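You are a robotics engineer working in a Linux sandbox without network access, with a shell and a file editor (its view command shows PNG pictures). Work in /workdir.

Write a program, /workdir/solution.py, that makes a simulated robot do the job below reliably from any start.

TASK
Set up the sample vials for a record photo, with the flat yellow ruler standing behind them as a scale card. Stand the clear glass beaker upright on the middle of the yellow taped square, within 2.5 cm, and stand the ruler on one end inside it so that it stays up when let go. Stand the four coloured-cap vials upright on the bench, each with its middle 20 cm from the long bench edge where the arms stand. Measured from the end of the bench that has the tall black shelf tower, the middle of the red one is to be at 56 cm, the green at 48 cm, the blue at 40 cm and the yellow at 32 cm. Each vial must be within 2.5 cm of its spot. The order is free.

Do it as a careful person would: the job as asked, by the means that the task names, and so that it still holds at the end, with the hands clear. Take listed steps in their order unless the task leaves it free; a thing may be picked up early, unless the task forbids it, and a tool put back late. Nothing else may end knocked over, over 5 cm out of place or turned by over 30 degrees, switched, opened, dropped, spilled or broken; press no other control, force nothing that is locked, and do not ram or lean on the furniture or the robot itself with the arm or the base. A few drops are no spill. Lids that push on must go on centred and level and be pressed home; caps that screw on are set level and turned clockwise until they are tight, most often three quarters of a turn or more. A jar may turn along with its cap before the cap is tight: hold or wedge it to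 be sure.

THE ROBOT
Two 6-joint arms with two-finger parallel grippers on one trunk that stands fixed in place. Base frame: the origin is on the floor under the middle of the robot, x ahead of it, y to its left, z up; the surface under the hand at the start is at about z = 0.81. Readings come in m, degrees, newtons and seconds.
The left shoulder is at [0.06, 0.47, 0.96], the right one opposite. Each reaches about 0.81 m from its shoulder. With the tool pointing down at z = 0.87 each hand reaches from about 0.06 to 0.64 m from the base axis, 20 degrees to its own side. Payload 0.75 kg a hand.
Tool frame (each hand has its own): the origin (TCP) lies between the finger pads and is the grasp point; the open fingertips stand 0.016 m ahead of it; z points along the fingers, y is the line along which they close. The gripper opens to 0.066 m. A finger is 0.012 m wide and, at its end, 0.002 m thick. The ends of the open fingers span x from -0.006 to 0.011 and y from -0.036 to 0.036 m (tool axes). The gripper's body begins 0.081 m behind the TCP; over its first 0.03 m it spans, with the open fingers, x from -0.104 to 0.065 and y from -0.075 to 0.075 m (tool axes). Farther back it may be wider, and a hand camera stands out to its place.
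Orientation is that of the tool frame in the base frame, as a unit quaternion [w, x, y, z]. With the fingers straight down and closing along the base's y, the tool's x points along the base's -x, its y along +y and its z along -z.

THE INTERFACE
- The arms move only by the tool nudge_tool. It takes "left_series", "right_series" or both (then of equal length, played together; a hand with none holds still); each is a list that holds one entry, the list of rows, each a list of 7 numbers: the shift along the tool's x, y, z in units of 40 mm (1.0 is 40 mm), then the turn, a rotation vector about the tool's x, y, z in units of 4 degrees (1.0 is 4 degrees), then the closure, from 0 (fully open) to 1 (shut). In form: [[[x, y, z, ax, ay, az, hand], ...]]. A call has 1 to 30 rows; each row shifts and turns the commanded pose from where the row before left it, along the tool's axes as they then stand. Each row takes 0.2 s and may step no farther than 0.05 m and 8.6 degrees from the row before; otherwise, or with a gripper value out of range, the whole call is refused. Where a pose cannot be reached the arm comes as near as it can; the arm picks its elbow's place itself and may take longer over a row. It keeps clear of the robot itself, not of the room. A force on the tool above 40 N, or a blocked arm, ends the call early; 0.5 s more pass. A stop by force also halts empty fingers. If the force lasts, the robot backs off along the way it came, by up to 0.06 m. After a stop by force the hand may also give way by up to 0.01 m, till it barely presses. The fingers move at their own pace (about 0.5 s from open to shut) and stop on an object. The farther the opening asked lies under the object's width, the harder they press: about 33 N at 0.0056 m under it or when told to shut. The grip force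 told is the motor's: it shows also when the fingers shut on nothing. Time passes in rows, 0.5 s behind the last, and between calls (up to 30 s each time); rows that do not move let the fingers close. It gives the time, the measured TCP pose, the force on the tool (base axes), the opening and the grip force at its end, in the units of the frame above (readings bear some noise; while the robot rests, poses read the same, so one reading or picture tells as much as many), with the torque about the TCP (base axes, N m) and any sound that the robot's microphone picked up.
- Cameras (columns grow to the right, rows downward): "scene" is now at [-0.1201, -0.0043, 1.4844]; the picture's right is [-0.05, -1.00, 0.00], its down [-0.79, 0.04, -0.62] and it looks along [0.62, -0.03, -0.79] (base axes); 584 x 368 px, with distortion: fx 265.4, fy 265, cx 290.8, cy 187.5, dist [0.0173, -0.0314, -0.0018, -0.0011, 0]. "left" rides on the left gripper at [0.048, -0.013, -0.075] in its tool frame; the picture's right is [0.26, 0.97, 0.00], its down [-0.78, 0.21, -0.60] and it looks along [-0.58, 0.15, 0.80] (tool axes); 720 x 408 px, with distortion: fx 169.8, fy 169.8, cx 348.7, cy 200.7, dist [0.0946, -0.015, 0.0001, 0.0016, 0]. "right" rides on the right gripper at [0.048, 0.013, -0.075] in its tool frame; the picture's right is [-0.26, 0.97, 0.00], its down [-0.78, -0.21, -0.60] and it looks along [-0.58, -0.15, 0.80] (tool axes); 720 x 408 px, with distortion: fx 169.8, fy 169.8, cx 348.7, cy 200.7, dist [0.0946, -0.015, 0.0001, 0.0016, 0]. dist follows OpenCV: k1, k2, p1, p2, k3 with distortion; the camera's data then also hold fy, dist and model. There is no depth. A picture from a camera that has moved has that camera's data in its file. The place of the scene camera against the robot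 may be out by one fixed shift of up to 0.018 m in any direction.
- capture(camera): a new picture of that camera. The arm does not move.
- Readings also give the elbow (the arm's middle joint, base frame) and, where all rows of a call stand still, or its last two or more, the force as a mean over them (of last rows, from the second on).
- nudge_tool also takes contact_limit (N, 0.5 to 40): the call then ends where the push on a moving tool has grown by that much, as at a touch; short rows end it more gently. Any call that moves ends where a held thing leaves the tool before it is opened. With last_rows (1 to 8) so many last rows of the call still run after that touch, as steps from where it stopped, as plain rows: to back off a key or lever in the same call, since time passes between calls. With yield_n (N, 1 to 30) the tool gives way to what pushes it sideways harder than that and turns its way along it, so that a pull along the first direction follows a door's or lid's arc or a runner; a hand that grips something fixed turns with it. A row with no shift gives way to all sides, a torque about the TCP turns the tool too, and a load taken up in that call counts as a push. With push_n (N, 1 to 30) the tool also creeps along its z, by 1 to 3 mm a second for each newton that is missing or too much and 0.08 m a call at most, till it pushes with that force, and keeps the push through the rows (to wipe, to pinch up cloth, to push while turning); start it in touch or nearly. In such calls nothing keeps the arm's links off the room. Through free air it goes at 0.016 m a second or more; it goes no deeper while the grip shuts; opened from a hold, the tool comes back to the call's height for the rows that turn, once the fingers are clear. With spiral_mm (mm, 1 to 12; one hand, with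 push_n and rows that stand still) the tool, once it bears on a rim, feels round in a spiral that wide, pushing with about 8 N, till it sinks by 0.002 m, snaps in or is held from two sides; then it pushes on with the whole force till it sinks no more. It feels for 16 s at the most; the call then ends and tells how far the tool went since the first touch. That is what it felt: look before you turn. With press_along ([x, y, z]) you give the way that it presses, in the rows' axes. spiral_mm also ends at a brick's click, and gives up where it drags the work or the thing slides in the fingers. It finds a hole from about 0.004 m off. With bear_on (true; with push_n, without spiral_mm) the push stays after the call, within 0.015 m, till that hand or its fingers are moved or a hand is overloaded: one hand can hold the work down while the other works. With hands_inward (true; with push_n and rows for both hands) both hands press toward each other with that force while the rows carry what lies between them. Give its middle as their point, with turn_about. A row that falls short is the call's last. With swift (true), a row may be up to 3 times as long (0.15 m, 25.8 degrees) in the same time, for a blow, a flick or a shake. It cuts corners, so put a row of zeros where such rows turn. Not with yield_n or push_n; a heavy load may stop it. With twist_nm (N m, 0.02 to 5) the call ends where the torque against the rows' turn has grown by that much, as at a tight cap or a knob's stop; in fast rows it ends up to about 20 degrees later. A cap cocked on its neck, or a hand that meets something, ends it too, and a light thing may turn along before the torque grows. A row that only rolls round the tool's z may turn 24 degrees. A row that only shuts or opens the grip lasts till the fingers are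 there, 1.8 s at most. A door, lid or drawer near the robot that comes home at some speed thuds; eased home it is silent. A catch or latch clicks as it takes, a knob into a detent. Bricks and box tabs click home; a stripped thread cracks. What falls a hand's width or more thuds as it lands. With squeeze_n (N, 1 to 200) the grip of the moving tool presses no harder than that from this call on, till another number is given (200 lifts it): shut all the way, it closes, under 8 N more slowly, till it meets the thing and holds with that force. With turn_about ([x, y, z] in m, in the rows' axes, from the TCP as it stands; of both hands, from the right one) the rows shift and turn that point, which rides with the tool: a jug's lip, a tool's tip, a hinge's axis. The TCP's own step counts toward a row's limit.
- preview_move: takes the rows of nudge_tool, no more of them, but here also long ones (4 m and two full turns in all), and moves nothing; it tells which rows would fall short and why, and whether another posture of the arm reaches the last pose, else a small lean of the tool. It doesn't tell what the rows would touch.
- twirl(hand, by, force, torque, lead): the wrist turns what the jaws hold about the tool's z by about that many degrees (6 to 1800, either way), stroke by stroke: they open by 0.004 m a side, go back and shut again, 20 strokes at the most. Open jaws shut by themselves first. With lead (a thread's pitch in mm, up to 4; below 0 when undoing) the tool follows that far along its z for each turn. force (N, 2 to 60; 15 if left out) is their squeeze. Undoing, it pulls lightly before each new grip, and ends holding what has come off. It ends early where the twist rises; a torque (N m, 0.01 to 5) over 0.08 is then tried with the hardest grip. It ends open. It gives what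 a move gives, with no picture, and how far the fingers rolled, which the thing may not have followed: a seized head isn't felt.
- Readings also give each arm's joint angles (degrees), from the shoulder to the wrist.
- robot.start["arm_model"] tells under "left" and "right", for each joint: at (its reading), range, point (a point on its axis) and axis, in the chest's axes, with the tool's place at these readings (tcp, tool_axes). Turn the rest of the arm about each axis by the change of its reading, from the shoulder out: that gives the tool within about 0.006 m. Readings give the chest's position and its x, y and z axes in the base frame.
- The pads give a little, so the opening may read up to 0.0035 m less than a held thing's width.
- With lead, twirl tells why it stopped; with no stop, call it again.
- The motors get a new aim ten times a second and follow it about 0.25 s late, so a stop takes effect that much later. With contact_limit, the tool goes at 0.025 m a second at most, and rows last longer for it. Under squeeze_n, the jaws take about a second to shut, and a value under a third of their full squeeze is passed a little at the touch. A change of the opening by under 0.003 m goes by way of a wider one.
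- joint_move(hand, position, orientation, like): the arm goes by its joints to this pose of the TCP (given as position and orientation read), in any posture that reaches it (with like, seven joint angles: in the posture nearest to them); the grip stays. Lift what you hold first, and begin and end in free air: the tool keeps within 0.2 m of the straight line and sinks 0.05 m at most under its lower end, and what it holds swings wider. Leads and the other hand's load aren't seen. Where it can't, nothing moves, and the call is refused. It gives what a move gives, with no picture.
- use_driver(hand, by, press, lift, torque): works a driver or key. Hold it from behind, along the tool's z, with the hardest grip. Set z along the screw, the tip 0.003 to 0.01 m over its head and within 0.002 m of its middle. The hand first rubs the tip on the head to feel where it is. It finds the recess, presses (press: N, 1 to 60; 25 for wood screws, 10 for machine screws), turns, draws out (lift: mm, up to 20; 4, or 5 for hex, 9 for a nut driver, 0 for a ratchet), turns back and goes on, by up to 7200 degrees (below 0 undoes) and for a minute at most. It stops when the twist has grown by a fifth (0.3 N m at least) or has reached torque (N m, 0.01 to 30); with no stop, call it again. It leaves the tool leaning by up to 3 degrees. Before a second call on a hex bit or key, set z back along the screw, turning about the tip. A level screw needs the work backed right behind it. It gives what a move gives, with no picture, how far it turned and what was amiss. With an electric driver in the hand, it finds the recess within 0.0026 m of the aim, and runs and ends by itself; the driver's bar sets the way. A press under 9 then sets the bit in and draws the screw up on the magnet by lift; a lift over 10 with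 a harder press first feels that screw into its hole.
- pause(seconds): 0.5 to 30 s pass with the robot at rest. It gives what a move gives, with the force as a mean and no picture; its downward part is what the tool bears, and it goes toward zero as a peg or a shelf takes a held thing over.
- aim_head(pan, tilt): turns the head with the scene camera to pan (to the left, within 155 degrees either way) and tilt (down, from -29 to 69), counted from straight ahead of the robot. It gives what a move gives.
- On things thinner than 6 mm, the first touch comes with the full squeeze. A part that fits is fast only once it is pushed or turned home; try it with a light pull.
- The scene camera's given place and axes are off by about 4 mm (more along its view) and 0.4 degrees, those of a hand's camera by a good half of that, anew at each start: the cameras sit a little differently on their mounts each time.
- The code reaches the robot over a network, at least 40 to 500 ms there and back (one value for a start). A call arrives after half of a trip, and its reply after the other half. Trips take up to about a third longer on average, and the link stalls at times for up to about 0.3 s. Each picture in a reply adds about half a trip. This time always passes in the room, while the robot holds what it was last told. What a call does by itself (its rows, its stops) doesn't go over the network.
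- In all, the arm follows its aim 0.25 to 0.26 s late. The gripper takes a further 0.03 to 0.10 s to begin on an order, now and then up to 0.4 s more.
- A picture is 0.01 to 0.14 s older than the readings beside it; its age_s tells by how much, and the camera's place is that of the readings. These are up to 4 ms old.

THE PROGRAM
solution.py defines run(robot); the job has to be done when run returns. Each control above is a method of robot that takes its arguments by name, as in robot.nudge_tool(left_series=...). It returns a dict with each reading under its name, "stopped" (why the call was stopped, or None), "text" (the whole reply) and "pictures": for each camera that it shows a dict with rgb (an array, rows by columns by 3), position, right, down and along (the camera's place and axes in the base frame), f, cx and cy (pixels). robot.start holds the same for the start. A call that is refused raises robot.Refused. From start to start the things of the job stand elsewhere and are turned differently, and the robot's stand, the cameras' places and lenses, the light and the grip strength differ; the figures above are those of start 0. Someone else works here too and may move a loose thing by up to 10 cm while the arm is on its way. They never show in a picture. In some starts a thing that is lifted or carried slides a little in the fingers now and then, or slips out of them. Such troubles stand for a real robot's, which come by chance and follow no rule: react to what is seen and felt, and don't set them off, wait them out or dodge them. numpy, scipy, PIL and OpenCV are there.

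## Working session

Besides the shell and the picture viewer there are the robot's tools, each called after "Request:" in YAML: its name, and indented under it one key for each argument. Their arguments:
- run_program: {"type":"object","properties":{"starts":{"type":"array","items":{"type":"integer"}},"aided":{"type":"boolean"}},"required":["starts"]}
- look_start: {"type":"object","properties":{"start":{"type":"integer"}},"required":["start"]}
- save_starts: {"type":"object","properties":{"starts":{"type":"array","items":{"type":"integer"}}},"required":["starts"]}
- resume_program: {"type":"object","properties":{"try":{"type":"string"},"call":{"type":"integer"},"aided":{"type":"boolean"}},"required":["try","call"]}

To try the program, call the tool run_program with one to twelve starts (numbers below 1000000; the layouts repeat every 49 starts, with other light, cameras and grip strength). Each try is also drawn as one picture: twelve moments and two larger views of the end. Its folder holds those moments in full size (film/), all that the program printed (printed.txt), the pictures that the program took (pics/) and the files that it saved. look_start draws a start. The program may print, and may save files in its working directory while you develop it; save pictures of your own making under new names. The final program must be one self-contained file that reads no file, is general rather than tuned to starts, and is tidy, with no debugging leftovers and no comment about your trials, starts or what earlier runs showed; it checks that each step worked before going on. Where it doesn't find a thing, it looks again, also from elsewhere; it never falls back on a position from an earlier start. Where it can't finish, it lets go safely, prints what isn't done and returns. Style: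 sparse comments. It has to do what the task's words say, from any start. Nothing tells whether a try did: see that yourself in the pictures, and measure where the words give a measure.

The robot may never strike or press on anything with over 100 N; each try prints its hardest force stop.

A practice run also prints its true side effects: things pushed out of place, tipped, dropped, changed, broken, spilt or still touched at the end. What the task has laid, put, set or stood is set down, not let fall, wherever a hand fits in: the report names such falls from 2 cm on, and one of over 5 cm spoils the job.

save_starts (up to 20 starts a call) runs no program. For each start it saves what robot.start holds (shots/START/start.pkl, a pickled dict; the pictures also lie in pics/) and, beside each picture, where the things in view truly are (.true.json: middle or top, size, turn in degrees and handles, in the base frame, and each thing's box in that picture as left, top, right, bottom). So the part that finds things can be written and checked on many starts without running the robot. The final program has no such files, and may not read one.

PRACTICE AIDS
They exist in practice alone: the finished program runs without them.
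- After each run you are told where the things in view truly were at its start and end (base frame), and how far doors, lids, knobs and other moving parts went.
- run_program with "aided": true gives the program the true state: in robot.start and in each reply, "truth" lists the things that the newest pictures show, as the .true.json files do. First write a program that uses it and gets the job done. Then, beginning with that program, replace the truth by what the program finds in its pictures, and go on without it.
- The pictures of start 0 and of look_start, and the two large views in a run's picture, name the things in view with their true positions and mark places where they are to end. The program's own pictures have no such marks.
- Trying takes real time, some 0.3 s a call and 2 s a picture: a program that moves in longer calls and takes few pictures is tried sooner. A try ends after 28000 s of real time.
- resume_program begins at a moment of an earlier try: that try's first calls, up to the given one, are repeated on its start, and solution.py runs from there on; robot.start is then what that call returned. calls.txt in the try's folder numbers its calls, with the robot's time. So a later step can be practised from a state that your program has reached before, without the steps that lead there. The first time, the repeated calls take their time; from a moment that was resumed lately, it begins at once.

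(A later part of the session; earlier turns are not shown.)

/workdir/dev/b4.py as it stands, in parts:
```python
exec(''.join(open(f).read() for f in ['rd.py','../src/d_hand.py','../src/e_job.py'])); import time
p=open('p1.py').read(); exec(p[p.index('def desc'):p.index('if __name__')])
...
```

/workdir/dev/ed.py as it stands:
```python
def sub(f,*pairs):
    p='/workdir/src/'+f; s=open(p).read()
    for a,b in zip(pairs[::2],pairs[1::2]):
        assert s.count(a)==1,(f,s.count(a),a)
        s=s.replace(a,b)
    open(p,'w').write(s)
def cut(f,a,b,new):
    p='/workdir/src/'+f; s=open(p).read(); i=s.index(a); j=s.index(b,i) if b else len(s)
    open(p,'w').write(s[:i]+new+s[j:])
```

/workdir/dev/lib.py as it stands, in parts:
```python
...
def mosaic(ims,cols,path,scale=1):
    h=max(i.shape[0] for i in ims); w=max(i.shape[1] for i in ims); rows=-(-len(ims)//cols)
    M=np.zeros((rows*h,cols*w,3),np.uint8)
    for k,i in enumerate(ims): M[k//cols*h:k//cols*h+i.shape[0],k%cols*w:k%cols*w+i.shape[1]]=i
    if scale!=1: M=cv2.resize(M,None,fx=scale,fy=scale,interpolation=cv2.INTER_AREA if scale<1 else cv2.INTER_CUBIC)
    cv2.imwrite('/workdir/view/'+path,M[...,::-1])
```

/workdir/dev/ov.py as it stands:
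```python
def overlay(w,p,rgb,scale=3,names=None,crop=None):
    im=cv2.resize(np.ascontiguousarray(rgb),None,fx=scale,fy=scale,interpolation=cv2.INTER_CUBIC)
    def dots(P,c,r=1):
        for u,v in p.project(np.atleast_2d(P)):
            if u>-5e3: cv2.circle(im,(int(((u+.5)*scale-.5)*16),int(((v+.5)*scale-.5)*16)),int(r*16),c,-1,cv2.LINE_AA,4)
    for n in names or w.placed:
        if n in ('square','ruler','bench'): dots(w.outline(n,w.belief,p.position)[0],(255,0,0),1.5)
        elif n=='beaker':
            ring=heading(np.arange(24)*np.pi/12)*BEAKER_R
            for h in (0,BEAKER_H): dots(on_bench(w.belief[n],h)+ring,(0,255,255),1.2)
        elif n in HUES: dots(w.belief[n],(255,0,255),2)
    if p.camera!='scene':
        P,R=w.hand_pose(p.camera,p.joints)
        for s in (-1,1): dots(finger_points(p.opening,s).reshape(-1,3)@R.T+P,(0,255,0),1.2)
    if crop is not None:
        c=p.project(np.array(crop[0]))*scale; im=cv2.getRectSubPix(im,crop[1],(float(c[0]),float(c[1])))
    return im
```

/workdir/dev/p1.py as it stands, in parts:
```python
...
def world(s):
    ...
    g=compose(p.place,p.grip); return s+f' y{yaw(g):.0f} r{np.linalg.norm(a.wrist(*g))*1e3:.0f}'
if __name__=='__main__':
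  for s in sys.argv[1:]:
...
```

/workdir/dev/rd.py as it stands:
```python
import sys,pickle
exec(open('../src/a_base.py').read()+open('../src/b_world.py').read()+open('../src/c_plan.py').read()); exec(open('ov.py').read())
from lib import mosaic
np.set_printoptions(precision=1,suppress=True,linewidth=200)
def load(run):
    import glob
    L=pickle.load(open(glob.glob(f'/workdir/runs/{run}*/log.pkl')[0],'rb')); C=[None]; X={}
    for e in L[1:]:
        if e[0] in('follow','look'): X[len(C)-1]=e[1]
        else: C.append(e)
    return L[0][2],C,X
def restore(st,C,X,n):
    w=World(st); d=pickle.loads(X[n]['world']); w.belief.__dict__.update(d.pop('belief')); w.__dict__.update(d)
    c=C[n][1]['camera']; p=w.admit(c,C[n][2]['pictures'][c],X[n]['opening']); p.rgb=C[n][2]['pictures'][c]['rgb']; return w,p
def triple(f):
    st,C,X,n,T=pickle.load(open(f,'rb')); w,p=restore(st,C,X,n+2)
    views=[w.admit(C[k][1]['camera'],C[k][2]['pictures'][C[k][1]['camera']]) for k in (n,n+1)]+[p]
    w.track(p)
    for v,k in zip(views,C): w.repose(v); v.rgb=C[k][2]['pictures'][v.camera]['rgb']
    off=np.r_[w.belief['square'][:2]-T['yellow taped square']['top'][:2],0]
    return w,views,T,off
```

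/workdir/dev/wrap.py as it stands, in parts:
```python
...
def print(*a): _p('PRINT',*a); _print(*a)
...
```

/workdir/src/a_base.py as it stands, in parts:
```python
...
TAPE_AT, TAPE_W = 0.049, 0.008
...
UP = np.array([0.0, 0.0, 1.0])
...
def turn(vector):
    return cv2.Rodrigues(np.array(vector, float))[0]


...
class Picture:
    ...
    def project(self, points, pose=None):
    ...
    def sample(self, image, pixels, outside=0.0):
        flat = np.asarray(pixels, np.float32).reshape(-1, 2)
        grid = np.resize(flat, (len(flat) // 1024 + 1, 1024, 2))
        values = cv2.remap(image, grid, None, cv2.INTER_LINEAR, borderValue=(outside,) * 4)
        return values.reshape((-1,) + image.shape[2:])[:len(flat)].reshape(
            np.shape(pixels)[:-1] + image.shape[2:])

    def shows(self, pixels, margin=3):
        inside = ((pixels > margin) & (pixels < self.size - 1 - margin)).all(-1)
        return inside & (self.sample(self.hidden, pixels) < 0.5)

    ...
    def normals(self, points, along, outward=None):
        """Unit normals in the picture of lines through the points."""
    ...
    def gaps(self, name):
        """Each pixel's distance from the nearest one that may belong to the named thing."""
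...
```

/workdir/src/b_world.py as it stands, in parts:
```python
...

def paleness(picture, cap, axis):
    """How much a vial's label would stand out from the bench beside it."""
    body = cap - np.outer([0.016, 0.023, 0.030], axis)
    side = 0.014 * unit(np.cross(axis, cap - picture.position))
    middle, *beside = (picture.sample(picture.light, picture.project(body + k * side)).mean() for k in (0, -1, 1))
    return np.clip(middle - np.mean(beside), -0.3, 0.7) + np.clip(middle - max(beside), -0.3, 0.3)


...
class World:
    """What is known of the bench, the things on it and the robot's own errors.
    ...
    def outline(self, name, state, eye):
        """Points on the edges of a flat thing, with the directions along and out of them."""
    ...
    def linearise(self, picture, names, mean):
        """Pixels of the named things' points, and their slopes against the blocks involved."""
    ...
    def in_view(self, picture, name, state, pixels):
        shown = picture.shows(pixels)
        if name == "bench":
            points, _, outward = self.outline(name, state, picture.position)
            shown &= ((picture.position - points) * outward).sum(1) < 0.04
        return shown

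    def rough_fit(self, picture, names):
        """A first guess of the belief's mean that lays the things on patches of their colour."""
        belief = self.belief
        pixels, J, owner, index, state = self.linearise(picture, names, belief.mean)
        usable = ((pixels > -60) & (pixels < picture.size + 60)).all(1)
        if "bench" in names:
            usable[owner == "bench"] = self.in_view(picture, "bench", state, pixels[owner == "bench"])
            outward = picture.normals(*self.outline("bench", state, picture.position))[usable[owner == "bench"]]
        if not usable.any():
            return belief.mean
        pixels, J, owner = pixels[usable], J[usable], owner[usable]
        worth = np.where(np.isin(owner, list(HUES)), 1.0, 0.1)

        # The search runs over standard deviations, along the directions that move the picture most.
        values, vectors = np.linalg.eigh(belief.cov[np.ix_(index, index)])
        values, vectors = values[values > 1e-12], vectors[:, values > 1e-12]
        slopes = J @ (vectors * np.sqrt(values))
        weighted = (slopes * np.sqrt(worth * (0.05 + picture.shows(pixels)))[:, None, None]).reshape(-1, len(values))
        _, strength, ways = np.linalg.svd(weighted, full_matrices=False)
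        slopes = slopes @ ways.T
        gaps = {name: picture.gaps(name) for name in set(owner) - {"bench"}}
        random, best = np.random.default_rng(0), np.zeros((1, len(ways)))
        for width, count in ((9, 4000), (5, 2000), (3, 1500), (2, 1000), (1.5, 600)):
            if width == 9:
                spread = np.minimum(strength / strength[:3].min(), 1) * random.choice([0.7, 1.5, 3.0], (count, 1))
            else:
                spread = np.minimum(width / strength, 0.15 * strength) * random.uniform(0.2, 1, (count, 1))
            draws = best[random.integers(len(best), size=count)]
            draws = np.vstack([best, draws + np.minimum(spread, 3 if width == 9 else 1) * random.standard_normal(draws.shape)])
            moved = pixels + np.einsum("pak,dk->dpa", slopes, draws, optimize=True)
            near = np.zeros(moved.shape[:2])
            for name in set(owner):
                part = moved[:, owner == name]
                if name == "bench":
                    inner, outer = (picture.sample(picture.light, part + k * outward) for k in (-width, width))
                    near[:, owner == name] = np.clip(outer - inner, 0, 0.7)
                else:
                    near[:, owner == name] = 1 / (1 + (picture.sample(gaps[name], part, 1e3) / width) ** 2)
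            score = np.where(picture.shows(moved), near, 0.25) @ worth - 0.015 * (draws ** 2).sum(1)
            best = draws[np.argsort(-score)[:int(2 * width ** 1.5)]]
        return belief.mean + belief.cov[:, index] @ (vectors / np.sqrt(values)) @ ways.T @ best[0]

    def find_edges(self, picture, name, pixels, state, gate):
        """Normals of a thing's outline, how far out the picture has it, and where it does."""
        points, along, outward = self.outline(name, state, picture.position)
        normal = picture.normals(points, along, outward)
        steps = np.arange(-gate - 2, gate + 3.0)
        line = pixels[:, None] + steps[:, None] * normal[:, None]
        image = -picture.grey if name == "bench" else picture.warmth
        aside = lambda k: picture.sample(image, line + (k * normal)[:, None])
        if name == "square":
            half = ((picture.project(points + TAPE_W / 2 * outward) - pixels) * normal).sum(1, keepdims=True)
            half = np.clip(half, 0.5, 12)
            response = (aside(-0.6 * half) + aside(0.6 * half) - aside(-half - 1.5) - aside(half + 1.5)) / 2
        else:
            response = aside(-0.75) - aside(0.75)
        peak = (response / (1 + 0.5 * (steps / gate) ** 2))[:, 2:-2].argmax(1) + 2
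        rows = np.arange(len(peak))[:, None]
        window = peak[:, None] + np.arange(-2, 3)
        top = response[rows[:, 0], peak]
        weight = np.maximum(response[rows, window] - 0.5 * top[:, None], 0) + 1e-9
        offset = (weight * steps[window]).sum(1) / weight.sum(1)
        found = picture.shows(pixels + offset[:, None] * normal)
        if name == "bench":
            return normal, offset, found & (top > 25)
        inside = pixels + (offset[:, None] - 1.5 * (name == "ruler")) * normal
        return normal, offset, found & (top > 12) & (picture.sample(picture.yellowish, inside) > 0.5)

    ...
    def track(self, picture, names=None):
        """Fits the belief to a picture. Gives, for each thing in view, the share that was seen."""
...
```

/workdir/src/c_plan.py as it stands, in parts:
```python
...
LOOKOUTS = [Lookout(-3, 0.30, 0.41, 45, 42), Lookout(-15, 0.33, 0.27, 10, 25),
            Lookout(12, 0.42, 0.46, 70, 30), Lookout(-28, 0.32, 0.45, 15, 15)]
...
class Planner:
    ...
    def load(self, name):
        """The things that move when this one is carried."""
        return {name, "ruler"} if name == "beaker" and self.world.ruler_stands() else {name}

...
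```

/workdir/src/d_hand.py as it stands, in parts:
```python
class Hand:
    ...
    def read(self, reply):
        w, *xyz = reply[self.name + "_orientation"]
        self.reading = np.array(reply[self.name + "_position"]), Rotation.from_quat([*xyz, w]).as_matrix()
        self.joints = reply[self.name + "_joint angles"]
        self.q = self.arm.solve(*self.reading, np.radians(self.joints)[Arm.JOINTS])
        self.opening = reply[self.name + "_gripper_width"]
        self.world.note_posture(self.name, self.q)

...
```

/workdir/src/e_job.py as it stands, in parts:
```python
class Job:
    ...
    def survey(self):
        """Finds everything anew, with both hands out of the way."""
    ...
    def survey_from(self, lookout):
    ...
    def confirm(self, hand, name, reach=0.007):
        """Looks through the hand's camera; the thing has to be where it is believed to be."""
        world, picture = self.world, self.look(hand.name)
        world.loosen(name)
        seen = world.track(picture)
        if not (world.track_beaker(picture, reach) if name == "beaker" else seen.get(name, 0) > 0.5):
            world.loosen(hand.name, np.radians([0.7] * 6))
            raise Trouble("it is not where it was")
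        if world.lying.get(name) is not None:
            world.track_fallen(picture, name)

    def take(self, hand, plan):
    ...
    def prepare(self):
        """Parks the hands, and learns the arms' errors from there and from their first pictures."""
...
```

```bash
cd /workdir/dev; cat > h1.py <<'E'
# replays prepare + first survey and reports the bench fit against the truth
import glob,sys,pickle,time
exec(''.join(open(f).read() for f in sorted(glob.glob('../src/*.py')))); exec(open('ov.py').read())
np.set_printoptions(precision=1,suppress=True,linewidth=200)
class Fake:
    Refused=ValueError
    def __init__(s,L): s.start=L[0][2]; s.L=L[1:]; s.k=0
    def __getattr__(s,n):
        def g(**k):
            e=s.L[s.k]; s.k+=1; assert e[0]==n; return e[2]
        return g
def err(w,sq):
    if 'bench' not in w.placed: return 'none'
    b=w.belief['bench']; s=w.belief['square']
    yaw=s[2]
    g=[b[:2]+(turn(UP*b[2])@[.2,y,0])[:2]-s[:2] for y in (.56,.32)]
    return np.r_[(g[0]-[-.104,.125])*1e3,(g[1]-[-.104,-.115])*1e3].round().astype(int),round(np.degrees(b[2]),1)
def replay(f):
    L=pickle.load(open(f,'rb')); job=Job(Fake(L)); w=job.world; rec=[]
    fb=w.find_bench
    def g(*a): fb(*a); rec.append(err(w,0))
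    w.find_bench=g; w.find_beaker=lambda *a:None
    job.prepare(); rec.append(err(w,0)); job.survey(); rec.append(err(w,0))
    return job,rec
if __name__=='__main__':
    fs=sorted(glob.glob('../heads/*'))
    if len(sys.argv)>1 and '/' in sys.argv[1]: k,n=map(int,sys.argv[1].split('/')); fs=fs[k::n]
    elif len(sys.argv)>1: fs=[f for f in fs if any(a in f for a in sys.argv[1:])]
    for f in fs:
        job,rec=replay(f); print(f[9:-4],*rec,'sq yaw %.1f'%np.degrees(job.world.belief['square'][2]),flush=True)
E
export OMP_NUM_THREADS=1 OPENBLAS_NUM_THREADS=1; time (python3 h1.py 0/2 > /tmp/h0.txt & python3 h1.py 1/2 > /tmp/h1.txt; wait); cat /tmp/h0.txt /tmp/h1.txt | sort | sed 's/array//g; s/np.float64//g; s/[(),]//g; s/  */ /g'
```

```text
014_start10 [-1 3 -1 3] 0.1 [-3 1 -2 1] 0.2 [-4 0 -3 0] 0.3 sq yaw -0.0
014_start14 [-5 -1 -5 -1] 0.2 [-3 0 -4 0] -0.2 [-3 0 -5 0] -0.3 sq yaw -0.2
014_start15 [-1 -1 -1 -1] 0.0 [-5 1 -4 1] 0.2 [-5 1 -3 1] 0.3 sq yaw -0.1
014_start17 [-2 -3 -2 -3] 0.1 [-4 1 -4 1] 0.1 [-4 1 -4 1] 0.0 sq yaw 0.2
014_start18 [-3 0 -4 0] -0.3 [-2 1 -4 1] -0.4 [-2 1 -4 1] -0.4 sq yaw -0.5
014_start19 [-5 3 -4 3] 0.2 [-5 -1 -4 -1] 0.2 [-5 -1 -5 -1] 0.2 sq yaw 0.3
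014_start9 [-2 2 -4 2] -0.3 [-4 -1 -5 -1] -0.3 [-3 0 -5 0] -0.4 sq yaw -0.3
015_start10 [-1 2 -3 2] -0.5 [-3 1 -3 1] 0.2 [-4 0 -3 0] 0.2 sq yaw -0.0
015_start14 [-6 -1 -6 -1] 0.1 [-3 0 -4 0] -0.2 [-3 0 -5 0] -0.3 sq yaw -0.2
015_start5 [-1 1 -5 1] -1.0 [-3 3 -4 3] -0.1 [-3 3 -3 3] -0.0 sq yaw -0.3
016_start12 [-6 3 -2 3] 0.9 [-5 1 -5 1] 0.1 [-5 1 -5 1] -0.0 sq yaw 0.0
016_start13 [-1 -3 -1 -3] -0.2 [-2 2 -4 2] -0.6 [-2 2 -4 2] -0.6 sq yaw -0.7
016_start14 [-6 -1 -5 -1] 0.2 [-4 0 -5 0] -0.3 [-3 1 -5 1] -0.4 sq yaw -0.1
016_start49 [-5 -2 -2 -2] 0.6 [-4 0 -4 0] -0.0 [-4 0 -4 0] -0.0 sq yaw 0.3
016_start50 [-1 2 -3 2] -0.5 [-5 0 -4 0] 0.2 [-4 0 -4 0] 0.2 sq yaw 0.4
016_start52 [-13 13 -13 13] 0.1 [-5 -3 -7 -3] -0.4 [-4 -2 -7 -2] -0.6 sq yaw -0.1
016_start54 [-3 0 -1 0] 0.4 [-3 3 -3 3] -0.1 [-3 3 -3 3] -0.1 sq yaw -0.4
016_start8 [-3 3 -3 3] -0.1 [-5 -1 -5 -1] 0.1 [-5 -1 -5 -1] 0.0 sq yaw -0.2
017_start51 [-2 -5 -2 -5] 0.1 [-5 0 -4 0] 0.2 [-5 0 -4 0] 0.2 sq yaw 0.0
017_start53 [-3 -1 -2 -1] 0.1 [-5 1 -4 1] 0.1 [-4 2 -4 2] 0.0 sq yaw -0.2
017_start55 [-3 -3 -3 -3] -0.2 [-4 0 -4 0] -0.1 [-4 1 -4 1] -0.1 sq yaw -0.2
017_start56 [-2 0 -4 0] -0.4 [-4 1 -5 1] -0.2 [-4 1 -5 1] -0.1 sq yaw -0.0
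017_start58 [-4 6 -5 6] -0.3 [-5 -1 -5 -1] -0.1 [-5 0 -5 0] -0.2 sq yaw -0.3
017_start60 [-4 2 -2 2] 0.4 [-3 -1 -4 -1] -0.0 [-3 0 -4 0] -0.1 sq yaw 0.1
017_start63 [-4 10 -2 10] 0.3 [-3 0 -5 0] -0.6 [-2 1 -5 1] -0.8 sq yaw -0.7
017_start65 [-2 -3 -3 -3] -0.2 [-3 2 -4 2] -0.3 [-3 2 -5 2] -0.3 sq yaw -0.9
021_start51 [-1 -4 -3 -4] -0.4 [-5 0 -4 0] 0.2 [-5 0 -4 0] 0.2 sq yaw -0.0
021_start57 [-5 -2 -3 -2] 0.3 [-5 -2 -4 -2] 0.1 [-5 -1 -4 -1] 0.1 sq yaw 0.2
021_start58 [-4 5 -5 5] -0.2 [-4 0 -5 0] -0.1 [-4 0 -5 0] -0.2 sq yaw -0.5
021_start59 [ 0 0 -1 0] -0.3 [-4 0 -2 0] 0.4 [-4 0 -2 0] 0.5 sq yaw 0.3
021_start61 [-2 1 -2 1] -0.1 [-5 1 -6 1] -0.2 [-5 1 -6 1] -0.2 sq yaw -0.3
021_start63 [-4 10 -3 10] 0.3 [-2 -2 -5 -1] -0.7 [-2 0 -5 0] -0.8 sq yaw -0.7
021_start65 [-2 -3 -3 -3] -0.2 [-3 2 -4 2] -0.3 [-3 2 -5 2] -0.3 sq yaw -1.0
021_start67 [-5 3 -1 3] 0.9 [-4 0 -4 0] -0.0 [-3 0 -4 0] -0.0 sq yaw 0.1
022_start100 [-2 -1 -2 -1] 0.2 [-4 -1 -3 -1] 0.3 [-4 -1 -3 -1] 0.3 sq yaw 0.1
022_start101 [-10 1 -11 1] -0.2 [-27 -2 -35 -2] -2.0 [-28 -2 -39 -2] -2.6 sq yaw -0.1
022_start102 [-4 -4 -6 -4] -0.5 [-6 -2 -6 -2] 0.1 [-6 -2 -6 -2] 0.1 sq yaw 0.3
022_start59 [ 0 -1 -1 -1] -0.2 [-4 0 -2 0] 0.4 [-4 0 -2 0] 0.5 sq yaw 0.4
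022_start63 [-4 10 -2 10] 0.5 [-2 0 -5 0] -0.6 [-2 0 -5 0] -0.8 sq yaw -0.8
022_start65 [-2 -2 -3 -2] -0.3 [-3 2 -4 2] -0.3 [-3 2 -5 2] -0.3 sq yaw -0.9
022_start98 [-6 3 -2 3] 1.0 [-5 -2 -4 -2] 0.1 [-4 -1 -4 -1] -0.0 sq yaw 0.3
022_start99 [-1 5 -1 5] 0.1 [-5 -1 -3 -1] 0.4 [-5 -1 -3 -1] 0.4 sq yaw 0.3
real	2m38.841s
user	5m10.623s
sys	0m3.064s
```

```bash
cd /workdir/dev; python3 - <<E
from ed import *
sub('b_world.py','''            outward = picture.normals(*self.outline("bench", state, picture.position))[usable[owner == "bench"]]
''','''            border = [part[usable[owner == "bench"]] for part in self.outline("bench", state, picture.position)]
''',
'''                    inner, outer = (picture.sample(picture.light, part + k * outward) for k in (-width, width))
                    near[:, owner == name] = np.clip(outer - inner, 0, 0.7)
''','''                    near[:, owner == name] = np.clip(1.7 * border_rise(picture, border, part, width), 0, 0.7)
''',
'''        found = picture.shows(pixels + offset[:, None] * normal)
        if name == "bench":
            return normal, offset, found & (top > 25)
''','''        edge = pixels + offset[:, None] * normal
        found = picture.shows(edge)
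        if name == "bench":
            return normal, offset, found & (top > 25) & (border_rise(picture, (points, along, outward), edge, 2) > 0.2)
''',
'''def paleness(''','''def border_rise(picture, border, pixels, width):
    """How much paler it is just outside a border than anywhere near it inside, which rules out rails."""
    points, _, outward = border
    step = width * picture.normals(*border)
    inward = picture.project(points - 0.01 * outward) - picture.project(points)
    inside = [picture.sample(picture.light, pixels - step + k * inward) for k in range(4)]
    return picture.sample(picture.light, pixels + step) - np.max(inside, axis=0)


def paleness(''')
E
export OMP_NUM_THREADS=1 OPENBLAS_NUM_THREADS=1; time (python3 h1.py 0/2 > /tmp/h0.txt & python3 h1.py 1/2 > /tmp/h1.txt; wait); cat /tmp/h0.txt /tmp/h1.txt | sort | sed 's/array//g; s/np.float64//g; s/[(),]//g; s/  */ /g' | awk '{print $1,$(NF-7),$(NF-6),$(NF-5),$(NF-4),$(NF-3)}' | paste - - -
```

```text
014_start10 [-3 0 -3 0] 0.2	014_start14 [-3 0 -5 0] -0.3	014_start15 [-5 1 -3 1] 0.3
014_start17 [-4 1 -4 1] 0.0	014_start18 [-2 1 -4 1] -0.5	014_start19 [-5 -1 -5 -1] 0.2
014_start9 [-3 -1 -5 -1] -0.4	015_start10 [-3 0 -3 0] 0.2	015_start14 [-3 0 -5 0] -0.3
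015_start5 [-3 3 -3 3] -0.0	016_start12 [-5 1 -5 1] -0.0	016_start13 [-2 2 -4 2] -0.6
016_start14 [-3 1 -5 1] -0.4	016_start49 [-4 0 -4 0] -0.1	016_start50 [-4 0 -4 0] 0.1
016_start52 [-28 -3 -39 -2] -2.7	016_start54 [-2 3 -3 3] -0.1	016_start8 [-5 -1 -5 -1] 0.0
017_start51 [-5 0 -4 0] 0.2	017_start53 [-4 2 -4 2] 0.0	017_start55 [-4 1 -5 1] -0.2
017_start56 [-4 2 -5 2] -0.2	017_start58 [-5 0 -5 0] -0.2	017_start60 [-3 0 -4 0] -0.1
017_start63 [-2 -2 -5 -2] -0.8	017_start65 [-3 2 -5 2] -0.4	021_start51 [-5 0 -4 0] 0.2
021_start57 [-4 -5 -4 -5] 0.1	021_start58 [-4 -1 -5 -1] -0.2	021_start59 [-4 0 -2 0] 0.5
021_start61 [-5 1 -6 1] -0.2	021_start63 [-2 0 -5 0] -0.8	021_start65 [-3 2 -5 2] -0.4
021_start67 [-3 0 -4 0] -0.1	022_start100 [-4 -1 -3 -1] 0.3	022_start101 3 -1 -1 -1] -0.8
022_start102 [-6 -2 -6 -2] 0.1	022_start59 [-4 0 -2 0] 0.5	022_start63 [-2 1 -5 1] -0.8
022_start65 [-3 2 -5 2] -0.4	022_start98 [-4 -1 -4 -1] -0.0	022_start99 [-5 -1 -3 -1] 0.4
real	3m28.527s
user	6m43.565s
sys	0m3.808s
```

```bash
cd /workdir/dev; cat > h2.py <<'E'
exec(open('h1.py').read().split("if __name__")[0])
from lib import mosaic
f=glob.glob(f'../heads/*{sys.argv[1]}*')[0]
L=pickle.load(open(f,'rb')); job=Job(Fake(L)); w=job.world; ims=[]
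rgb={c:L[4+k][2]['pictures'][c]['rgb'] for k,c in enumerate(('scene','right','left'))}
tr=w.track; n=[0]
def t(p,names=None):
    before=overlay(w,p,rgb[p.camera],2) if n[0] in(4,5) else None
    r=tr(p,names); 
    if names is None:
        sd=np.sqrt(np.diag(w.belief.cov)); 
        print(n[0],p.camera,{k:round(v,1) for k,v in r.items()},err(w,0),np.degrees(w.belief['right']),sd[w.belief.index['bench']]*1e3 if 'bench' in w.placed else '')
        if n[0] in (4,5): ims.extend([before[:420],overlay(w,p,rgb[p.camera],2)[:420]])
        n[0]+=1
    return r
w.track=t; w.find_beaker=lambda *a:None
job.prepare(); job.survey()
mosaic(ims,1,'a.png')
E
python3 h2.py 016_start52 | sed 's/np.float64//g'
```

```text
0 scene {'square': (1.0), 'ruler': (1.0), 'red': 1.0, 'yellow': 1.0, 'green': 1.0, 'blue': 1.0} none [0. 0. 0. 0. 0. 0.] 
1 right {'square': (1.0), 'ruler': (1.0), 'red': 0.0, 'yellow': 1.0, 'blue': 1.0} none [ 3.   2.7 -2.1 -1.2  0.1  2.4] 
2 left {'square': (1.0), 'ruler': (1.0), 'red': 1.0, 'yellow': 1.0, 'green': 1.0, 'blue': 1.0} none [ 2.1  3.2 -2.2 -0.8  0.3  1.2] 
3 scene {'square': (1.0), 'ruler': (1.0), 'bench': (1.0), 'red': 1.0, 'yellow': 1.0, 'green': 1.0, 'blue': 1.0} (array([-12,   1, -11,   1]), (0.1)) [ 2.5  3.2 -1.9 -0.8 -0.1  1.4] [12.   3.1  8.4]
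4 right {'square': (1.0), 'ruler': (1.0), 'bench': (0.6), 'red': 0.0, 'yellow': 1.0, 'blue': 1.0} (array([-28,  -2, -34,  -2]), (-1.5)) [ 2.2  5.3 -2.9 -0.2 -0.2 -0.3] [3.6 2.6 5.7]
5 left {'square': (1.0), 'ruler': (1.0), 'bench': (0.1), 'red': 1.0, 'yellow': 1.0, 'green': 1.0, 'blue': 1.0} (array([-28,  -2, -34,  -2]), (-1.6)) [ 2.1  5.3 -2.8 -0.1 -0.2 -0.4] [3.6 2.6 5.6]
6 left {'square': (1.0), 'ruler': (0.9), 'bench': (0.1), 'red': 1.0, 'green': 1.0, 'blue': 0.0} (array([-27,  -2, -33,  -2]), (-1.5)) [ 1.8  5.7 -3.  -0.  -0.2 -0.8] [3.4 2.1 5.1]
7 right {'square': (0.7), 'ruler': (1.0), 'bench': (0.2), 'red': 1.0, 'yellow': 1.0, 'blue': 1.0} (array([-28,  -4, -37,  -4]), (-2.3)) [-0.2  2.1 -2.2 -0.9  2.4  0.1] [2.6 1.8 4.3]
8 scene {'square': (1.0), 'ruler': (1.0), 'bench': (0.9), 'red': 1.0, 'yellow': 1.0, 'green': 1.0, 'blue': 1.0} (array([-27,  -3, -36,  -3]), (-2.2)) [-0.2  2.1 -2.1 -0.9  2.4  0.1] [2.6 1.8 4.2]
9 right {'square': (1.0), 'ruler': (1.0), 'bench': (0.6), 'red': 0.0, 'yellow': 1.0, 'blue': 1.0} (array([-28,  -3, -39,  -3]), (-2.6)) [-0.1  2.  -2.  -0.9  2.4  0.2] [2.1 1.6 3.7]
10 left {'square': (1.0), 'ruler': (1.0), 'bench': (0.1), 'red': 1.0, 'yellow': 1.0, 'green': 1.0, 'blue': 1.0} (array([-28,  -3, -39,  -3]), (-2.6)) [-0.2  2.  -1.9 -0.8  2.4  0.1] [2.1 1.6 3.5]
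```

View /workdir/view/a.png

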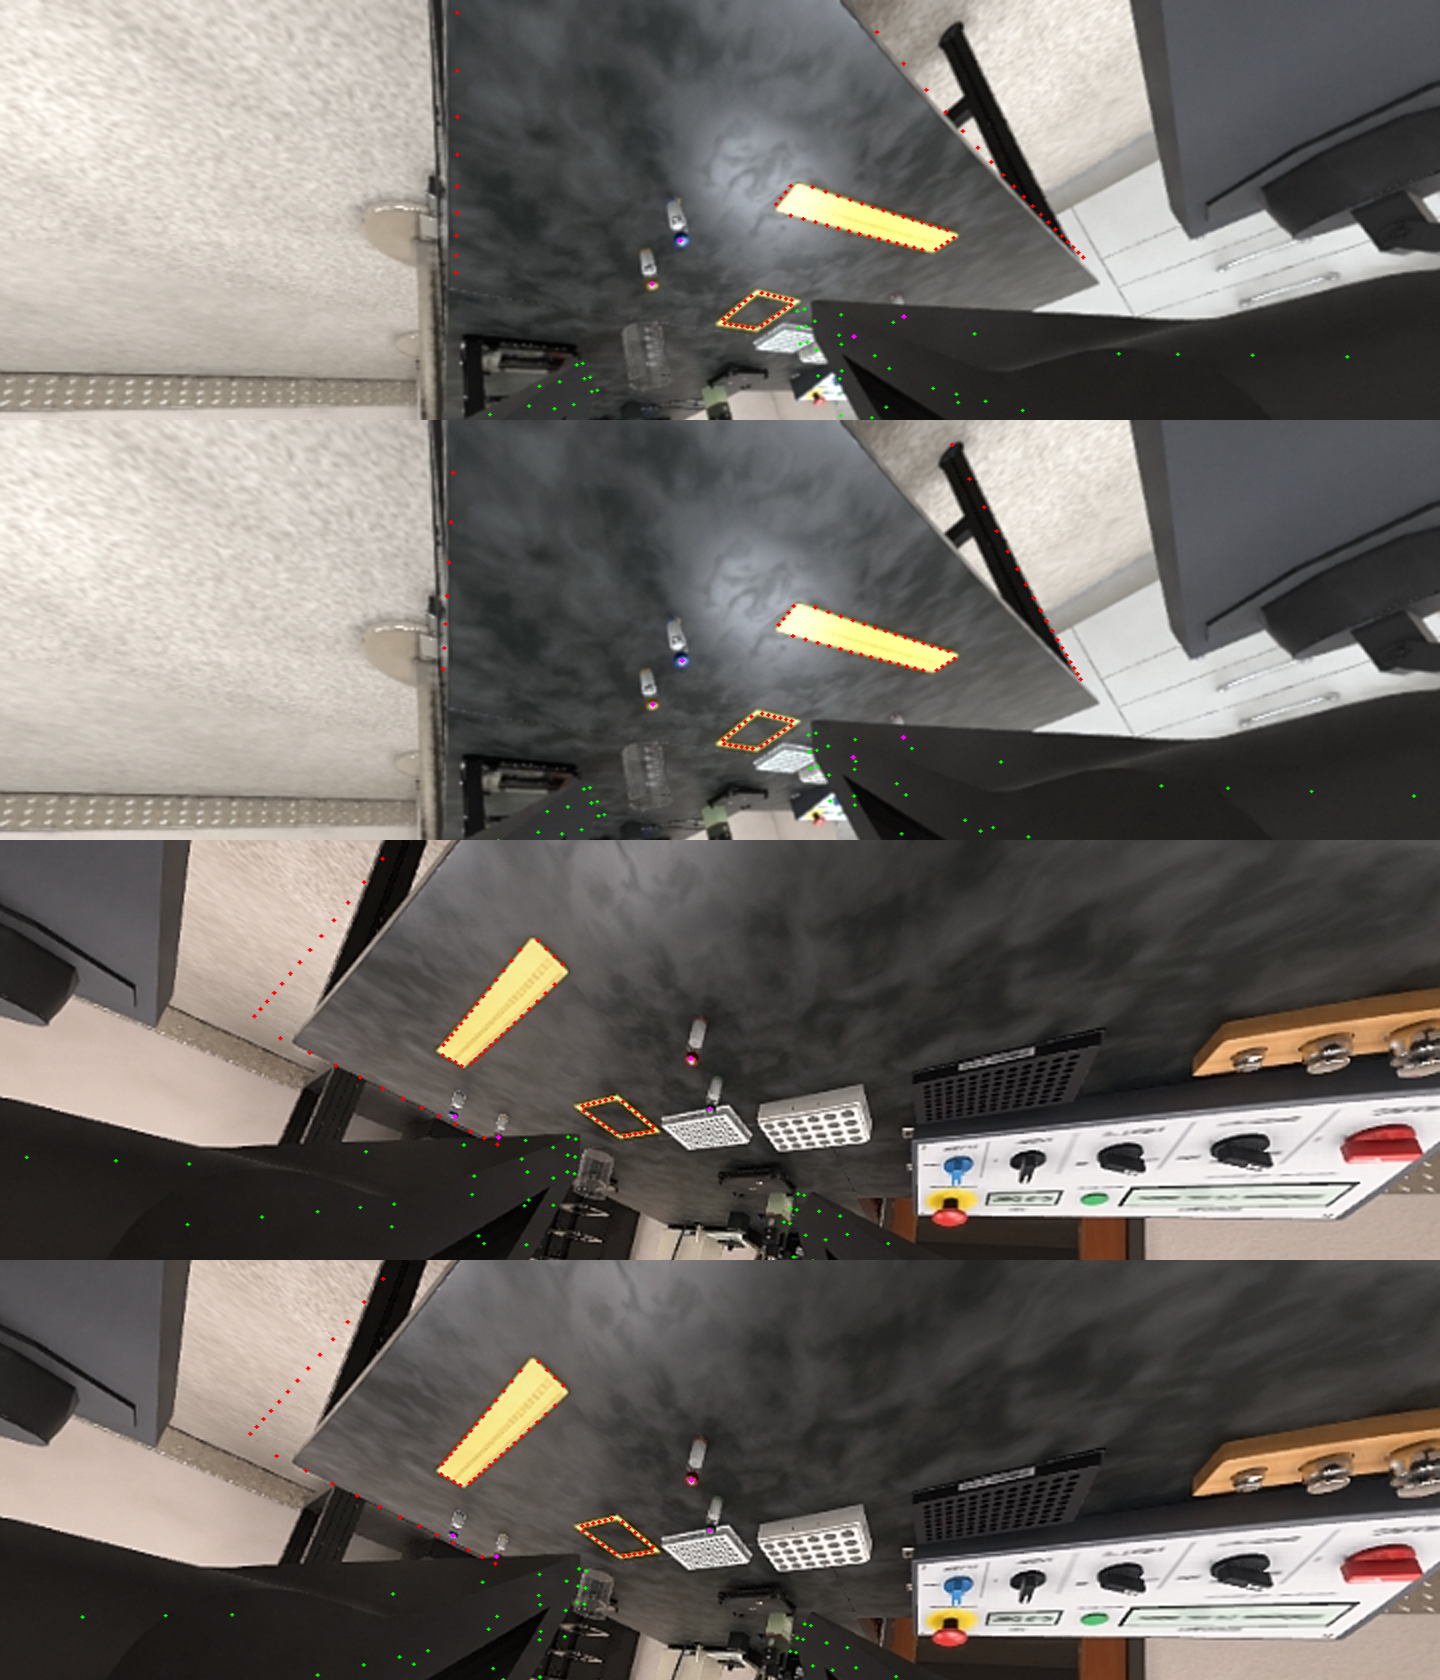

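```bash
cd /workdir/dev; cp -r ../src /tmp/src_022; python3 - <<E
from ed import *
cut('b_world.py','        pixels, J, owner, index, state = self.linearise(picture, names, belief.mean)\n        usable','        pixels, J, owner = pixels[usable]','''        pixels, J, owner, index, _ = self.linearise(picture, names, belief.mean)
        usable = ((pixels > -60) & (pixels < picture.size + 60)).all(1) & (owner != "bench")
        if not usable.any():
            return belief.mean
''')
sub('b_world.py','''set(owner) - {"bench"}}''','''set(owner)}''',
'''                part = moved[:, owner == name]
                if name == "bench":
                    near[:, owner == name] = np.clip(1.7 * border_rise(picture, border, part, width), 0, 0.7)
                else:
                    near[:, owner == name] = 1 / (1 + (picture.sample(gaps[name], part, 1e3) / width) ** 2)
''','''                gap = picture.sample(gaps[name], moved[:, owner == name], 1e3)
                near[:, owner == name] = 1 / (1 + (gap / width) ** 2)
''',
'''            points, _, outward = self.outline(name, state, picture.position)
            shown &= ((picture.position - points) * outward).sum(1) < 0.04
''','''            points, along, outward = self.outline(name, state, picture.position)
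            shown &= ((picture.position - points) * outward).sum(1) < 0.04
            shown &= np.linalg.norm(picture.project(points + 0.01 * along) - pixels, axis=1) > 1.0
''')
cut('b_world.py','def border_rise(','def paleness(','')
sub('b_world.py','''            return normal, offset, found & (top > 25) & (border_rise(picture, (points, along, outward), edge, 2) > 0.2)
''','''            inward = picture.project(points - 0.01 * outward) - pixels
            within = np.max([picture.sample(picture.grey, edge - 2 * normal + k * inward) for k in range(4)], 0)
            return normal, offset, found & (top > 25) & (within < picture.sample(picture.grey, edge))
''')
E
cat > hh.sh <<'E'
export OMP_NUM_THREADS=1 OPENBLAS_NUM_THREADS=1; python3 h1.py 0/2 > /tmp/h0.txt & python3 h1.py 1/2 > /tmp/h1.txt; wait; cat /tmp/h0.txt /tmp/h1.txt | sort | sed 's/array//g; s/np.float64//g; s/[(),]//g; s/\[/ /g; s/\]//g; s/  */ /g; s/_start/:/' | awk '{print $1,$(NF-7),$(NF-6),$(NF-5),$(NF-4),$(NF-3)}' | paste - - - -
E
python3 h2.py 016_start52 | sed 's/np.float64//g' | cut -c1-60,100-; bash hh.sh
```

```text
0 scene {'square': (1.0), 'ruler': (1.0), 'red': 1.0, 'yelloe [0. 0. 0. 0. 0. 0.] 
1 right {'square': (1.0), 'ruler': (1.0), 'red': 0.0, 'yello2.1 -1.2  0.1  2.4] 
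2 left {'square': (1.0), 'ruler': (1.0), 'red': 1.0, 'yellow [ 2.1  3.2 -2.2 -0.8  0.3  1.2] 
3 scene {'square': (1.0), 'ruler': (1.0), 'bench': (1.0), 'r'blue': 1.0} (array([-11,   1, -11,   1]), (0.0)) [ 2.5  3.2 -1.9 -0.8 -0.1  1.4] [12.   3.1  8.4]
4 right {'square': (1.0), 'ruler': (1.0), 'bench': (0.8), 'rarray([-9, -2, -9, -2]), (-0.1)) [ 2.6  3.8 -1.6 -0.3 -0.7  0.6] [12.   2.7  6.9]
5 left {'square': (1.0), 'ruler': (1.0), 'bench': (0.1), 'reblue': 1.0} (array([ -9,  -2, -10,  -2]), (-0.1)) [ 2.5  3.8 -1.5 -0.3 -0.7  0.5] [12.   2.6  6.9]
6 left {'square': (1.0), 'ruler': (0.9), 'bench': (0.7), 'reray([-11,  -1, -11,  -1]), (0.1)) [ 1.9  4.4 -1.9 -0.1 -0.4 -0.4] [12.   2.2  6.4]
7 right {'square': (0.7), 'ruler': (1.0), 'bench': (0.8), 'rarray([-4, -3, -6, -3]), (-0.5)) [-0.2  1.3 -1.1 -0.8  2.2  0.2] [2.4 1.8 4.4]
8 scene {'square': (1.0), 'ruler': (1.0), 'bench': (1.0), 'r'blue': 1.0} (array([-4, -2, -6, -2]), (-0.5)) [-0.2  1.2 -1.  -0.7  2.2  0.2] [2.3 1.8 4.3]
9 right {'square': (1.0), 'ruler': (1.0), 'bench': (0.6), 'rarray([-4, -2, -6, -2]), (-0.6)) [-0.1  1.  -0.8 -0.7  2.1  0.3] [2.1 1.6 4. ]
10 left {'square': (1.0), 'ruler': (1.0), 'bench': (0.1), 'r'blue': 1.0} (array([-4, -2, -6, -2]), (-0.6)) [-0.2  1.  -0.8 -0.7  2.1  0.2] [2.1 1.6 3.8]
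014:10 -3 0 -3 0 0.2	014:14 -3 1 -5 1 -0.3	014:15 -5 1 -3 1 0.3	014:17 -3 1 -4 1 -0.0
014:18 -2 1 -4 1 -0.5	014:19 -5 -1 -5 -1 0.2	014:9 -3 0 -5 0 -0.4	015:10 -3 0 -3 0 0.2
015:14 -3 0 -5 0 -0.3	015:5 -3 3 -3 3 -0.1	016:12 -5 1 -5 1 -0.1	016:13 -2 2 -4 2 -0.6
016:14 -3 1 -5 1 -0.4	016:49 -3 0 -4 0 -0.1	016:50 -4 0 -4 0 0.1	016:52 -4 -2 -7 -2 -0.7
016:54 -3 3 -3 3 -0.1	016:8 -5 -1 -5 -1 0.0	017:51 -5 0 -4 0 0.2	017:53 -4 1 -4 1 0.1
017:55 -4 1 -5 1 -0.2	017:56 -4 2 -5 2 -0.2	017:58 -5 0 -5 0 -0.2	017:60 -3 0 -4 0 -0.1
017:63 -2 1 -5 1 -0.8	017:65 -3 2 -5 2 -0.4	021:51 -5 0 -4 0 0.2	021:57 -4 -5 -4 -5 0.1
021:58 -4 0 -5 0 -0.2	021:59 -4 0 -2 0 0.5	021:61 -5 1 -6 1 -0.2	021:63 -2 1 -5 1 -0.8
021:65 -3 2 -5 2 -0.4	021:67 -3 0 -4 0 -0.1	022:100 -4 -1 -3 -1 0.3	022:101 2 -1 -1 -1 -0.8
022:102 -6 -2 -6 -2 0.1	022:59 -4 0 -2 0 0.4	022:63 -2 1 -5 1 -0.8	022:65 -3 2 -5 2 -0.4
022:98 -4 -1 -4 -1 -0.0	022:99 -5 -1 -3 -1 0.4		
```

```bash
cd /workdir/dev; python3 - <<E
from ed import *
cut('b_world.py','        steps = np.arange(-gate - 2, gate + 3.0)','        peak = (response','''        if name == "bench":
            gate = gate * gate // 2
        steps = np.arange(-gate - 2, gate + 3.0)
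        line = pixels[:, None] + steps[:, None] * normal[:, None]
        image = picture.grey if name == "bench" else picture.warmth
        aside = lambda k: picture.sample(image, line + (k * normal)[:, None])
        if name == "square":
            half = ((picture.project(points + TAPE_W / 2 * outward) - pixels) * normal).sum(1, keepdims=True)
            half = np.clip(half, 0.5, 12)
            response = (aside(-0.6 * half) + aside(0.6 * half) - aside(-half - 1.5) - aside(half + 1.5)) / 2
        elif name == "ruler":
            response = aside(-0.75) - aside(0.75)
        else:  # only the first rise from the dark top counts, not those of legs and rails beyond it
            response = aside(0.75) - np.maximum.accumulate(aside(-0.75), axis=1)
''')
cut('b_world.py','        edge = pixels + offset','        inside = pixels + (offset','''        found = picture.shows(pixels + offset[:, None] * normal)
        if name == "bench":
            return normal, offset, found & (top > 25)
''')
E
for s in 016_start52 022_start101; do python3 h2.py $s | sed 's/np.float64//g; s/array//' | sed "s/{.*\('bench': ([0-9.]*)\).*}/\1/" | tail -8; done; bash hh.sh
```

```text
3 scene 'bench': (1.0) (([-12,   1, -11,   1]), (0.1)) [ 2.5  3.2 -1.9 -0.8 -0.1  1.4] [12.   3.1  8.4]
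4 right 'bench': (0.6) (([-9, -2, -9, -2]), (-0.1)) [ 2.6  3.9 -1.6 -0.3 -0.7  0.6] [12.   2.7  7. ]
5 left 'bench': (0.1) (([ -9,  -2, -10,  -2]), (-0.1)) [ 2.5  3.8 -1.5 -0.3 -0.7  0.5] [12.   2.7  6.9]
6 left 'bench': (0.7) (([-11,  -2, -11,  -2]), (0.1)) [ 1.9  4.5 -1.8 -0.1 -0.4 -0.4] [12.   2.2  6.5]
7 right 'bench': (0.7) (([-4, -3, -6, -3]), (-0.5)) [-0.2  1.3 -1.1 -0.8  2.2  0.2] [2.4 1.8 4.5]
8 scene 'bench': (1.0) (([-4, -2, -6, -2]), (-0.5)) [-0.2  1.2 -1.  -0.7  2.2  0.2] [2.3 1.8 4.4]
9 right 'bench': (0.7) (([-4, -2, -6, -2]), (-0.6)) [-0.1  1.  -0.8 -0.7  2.1  0.3] [2.1 1.6 4.1]
10 left 'bench': (0.1) (([-4, -2, -7, -2]), (-0.6)) [-0.3  1.  -0.8 -0.6  2.1  0.2] [2.1 1.6 3.9]
3 scene 'bench': (1.0) (([ -9,   0, -10,   0]), (-0.2)) [ 0.4  2.4 -2.  -0.7  1.6  0.1] [12.   3.   7.8]
4 right 'bench': (0.9) (([-8, -1, -9, -1]), (-0.4)) [ 0.3  2.8 -2.  -0.5  1.4 -0.3] [12.   2.7  6.4]
5 left 'bench': (0.1) (([-7, -1, -9, -1]), (-0.4)) [ 0.3  2.8 -2.  -0.5  1.5 -0.4] [12.   2.7  6.4]
6 left 'bench': (0.0) (([-8, -1, -9, -1]), (-0.2)) [ 0.   3.  -2.2 -0.4  1.7 -0.7] [12.   2.4  6.1]
7 right 'bench': (0.7) (([ 0, -2, -3, -2]), (-0.7)) [-1.1  0.9 -1.6 -0.5  3.2 -0.6] [12.   2.   5.4]
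8 scene 'bench': (1.0) (([ 1, -1, -2, -1]), (-0.7)) [-1.1  0.9 -1.5 -0.5  3.1 -0.6] [11.9  1.9  5. ]
9 right 'bench': (1.0) (([ 2, -1, -2, -1]), (-0.8)) [-0.9  0.9 -1.4 -0.6  3.1 -0.5] [11.9  1.7  4.4]
10 left 'bench': (0.0) (([ 2, -1, -1, -1]), (-0.8)) [-1.   0.9 -1.4 -0.6  3.1 -0.5] [11.9  1.6  4.3]
014:10 -4 0 -3 0 0.2	014:14 -3 1 -5 1 -0.3	014:15 -5 1 -3 1 0.3	014:17 -4 1 -4 1 -0.0
014:18 -2 1 -4 1 -0.5	014:19 -5 -2 -5 -2 0.2	014:9 -3 0 -5 0 -0.4	015:10 -3 0 -3 0 0.2
015:14 -3 0 -5 0 -0.4	015:5 -3 2 -3 2 -0.0	016:12 -5 1 -5 1 -0.1	016:13 -2 1 -4 1 -0.6
016:14 -3 1 -5 1 -0.4	016:49 -4 0 -4 0 -0.1	016:50 -4 0 -4 0 0.1	016:52 -4 -2 -7 -2 -0.7
016:54 -3 3 -3 3 -0.1	016:8 -5 -1 -5 -1 0.0	017:51 -5 0 -4 0 0.2	017:53 -4 2 -4 2 0.1
017:55 -4 1 -5 1 -0.2	017:56 -4 1 -5 1 -0.2	017:58 -5 0 -6 0 -0.2	017:60 -3 0 -4 0 -0.1
017:63 -2 1 -6 1 -0.8	017:65 -3 2 -5 2 -0.4	021:51 -5 0 -4 0 0.2	021:57 -5 -2 -4 -2 0.1
021:58 -5 0 -5 0 -0.2	021:59 -4 0 -2 0 0.4	021:61 -5 1 -6 1 -0.2	021:63 -2 1 -6 1 -0.8
021:65 -3 2 -5 2 -0.4	021:67 -3 0 -4 0 -0.1	022:100 -4 -1 -3 -1 0.3	022:101 2 -1 -1 -1 -0.8
022:102 -6 -2 -6 -2 0.1	022:59 -4 0 -2 0 0.4	022:63 -2 1 -5 1 -0.8	022:65 -3 2 -5 2 -0.3
022:98 -4 -1 -4 -1 -0.0	022:99 -5 -1 -3 -1 0.4		
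```

```bash
cd /workdir/dev; python3 - <<E
from ed import *
sub('b_world.py','* outward).sum(1) < 0.04','* outward).sum(1) < 0.025')
sub('e_job.py','''            world.track(picture)

    def run''','''            world.track(picture)
        if "bench" in world.placed:  # its near edge shows truly only from above it
            over_edge = LOOKOUTS[0]._replace(x=world.belief["bench"][0] + 0.07)
            if over_edge.x > LOOKOUTS[0].x + 0.03:
                self.survey_from(over_edge)

    def run''')
E
cat p1.py; cat > /tmp/q.py <<'E'
exec(open('rd.py').read())
st=pickle.load(open('/workdir/shots/0/start.pkl','rb')); w=World(st); a=w.arms['right']
print(a.shoulder*1e3,a.wrist_back,a.links*1e3,np.degrees(a.range))
import json,glob
for s in range(20):
    T={}
    for c in ('scene','left','right'):
        for t in json.load(open(f'/workdir/shots/{s}/pics/000_{c}.true.json'))['things']: T[t['name']]=t
    if 'lab beaker' in T:
        b=np.array(T['lab beaker']['centre']); print(s,T['black bench']['top'][:2] if 'black bench' in T else '',b[:2]*1e3,'d %.3f'%np.linalg.norm((b-a.shoulder)[:2]),end=' | ')
print(T['lab beaker'])
E
python3 /tmp/q.py
```

```text
import sys,time,pickle
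exec(open('../src/a_base.py').read()+open('../src/b_world.py').read()+open('../src/c_plan.py').read())
from lib import truth
def world(s):
    st=pickle.load(open(f'../shots/{s}/start.pkl','rb')); w=World(st); T=truth(s); g=lambda n:[t for t in T if n in t['name']]
    sq=np.array(g('square')[0]['top'][:2]); w.put('square',[*sq,0],[1e-3]*3); w.put('bench',[*(sq-[.312,.44]),0],[1e-3]*3)
    w.put('beaker',g('beaker')[0]['centre'][:2],[1e-3]*2); r=g('ruler')[0]; w.put_ruler((on_bench(r['centre'],.0015),turn(UP*np.radians(r['yaw']))),[1e-3]*6)
    V=sorted([t['centre'] for t in g('sample vial')],key=lambda c:c[1]); V=sorted(V[:2])+sorted(V[2:])
    for c,v in zip(['blue','yellow','red','green'],V): w.put(c,on_bench(v,CAP_AT),[1e-3]*3)
    w.overview=w.admit('scene',st['pictures']['scene']); w.is_bare=lambda spot:True
    for h in HANDS: w.posture[h]=w.joints_for(h,*lookout_pose(h),w.posture[h])
    return w
def desc(w,p):
    if p is None: return 'NONE'
    g=compose(p.pick,p.grip); a=w.arms[p.hand]; t=np.degrees(np.arccos(-g[1][2,2])); yaw=lambda g:np.degrees(wrap(np.arctan2(-g[1][0,1],g[1][1,1])-a.azimuth(g[0])))
    s=f'{p.name[:2]}:{p.hand[0]} c{p.cost:.1f} t{t:.0f} y{yaw(g):.0f} r{np.linalg.norm(a.wrist(*g))*1e3:.0f}'
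    if p.slant: return s+' ins%.0f/%.0f'%tuple(np.degrees(p.slant))
    g=compose(p.place,p.grip); return s+f' y{yaw(g):.0f} r{np.linalg.norm(a.wrist(*g))*1e3:.0f}'
if __name__=='__main__':
  for s in sys.argv[1:]:
    w=world(s); pl=Planner(w); t0=time.time(); out=[]
    def do(n,goal):
        for k in range(3):
            p=pl.plan(n,goal); out.append(desc(w,p))
            if p is None: return
            w.put(n,p.place[0][:2] if n=='beaker' else on_bench(p.place[0],CAP_AT),[1e-3]*(2 if n=='beaker' else 3))
            if np.linalg.norm(p.place[0][:2]-goal)<1e-3: return
    do('beaker',w.belief['square'][:2])
    p=pl.plan('ruler',None); out.append(desc(w,p))
    w.put_ruler(standing_ruler(w.belief['beaker'],p.slant[0] if p and p.slant else 0,np.radians(30)),[1e-3]*6)
    for c in ['blue','yellow','green','red']: do(c,w.belief['bench'][:2]+[.2,ROW_FROM_END[c]])
    print(s,' | '.join(out),f'{time.time()-t0:.0f}s',flush=True)Traceback (most recent call last):
  File "/tmp/q.py", line 1, in <module>
    exec(open('rd.py').read())
    ~~~~^^^^^^^^^^^^^^^^^^^^^^
  File "<string>", line 3, in <module>
ModuleNotFoundError: No module named 'lib'
```

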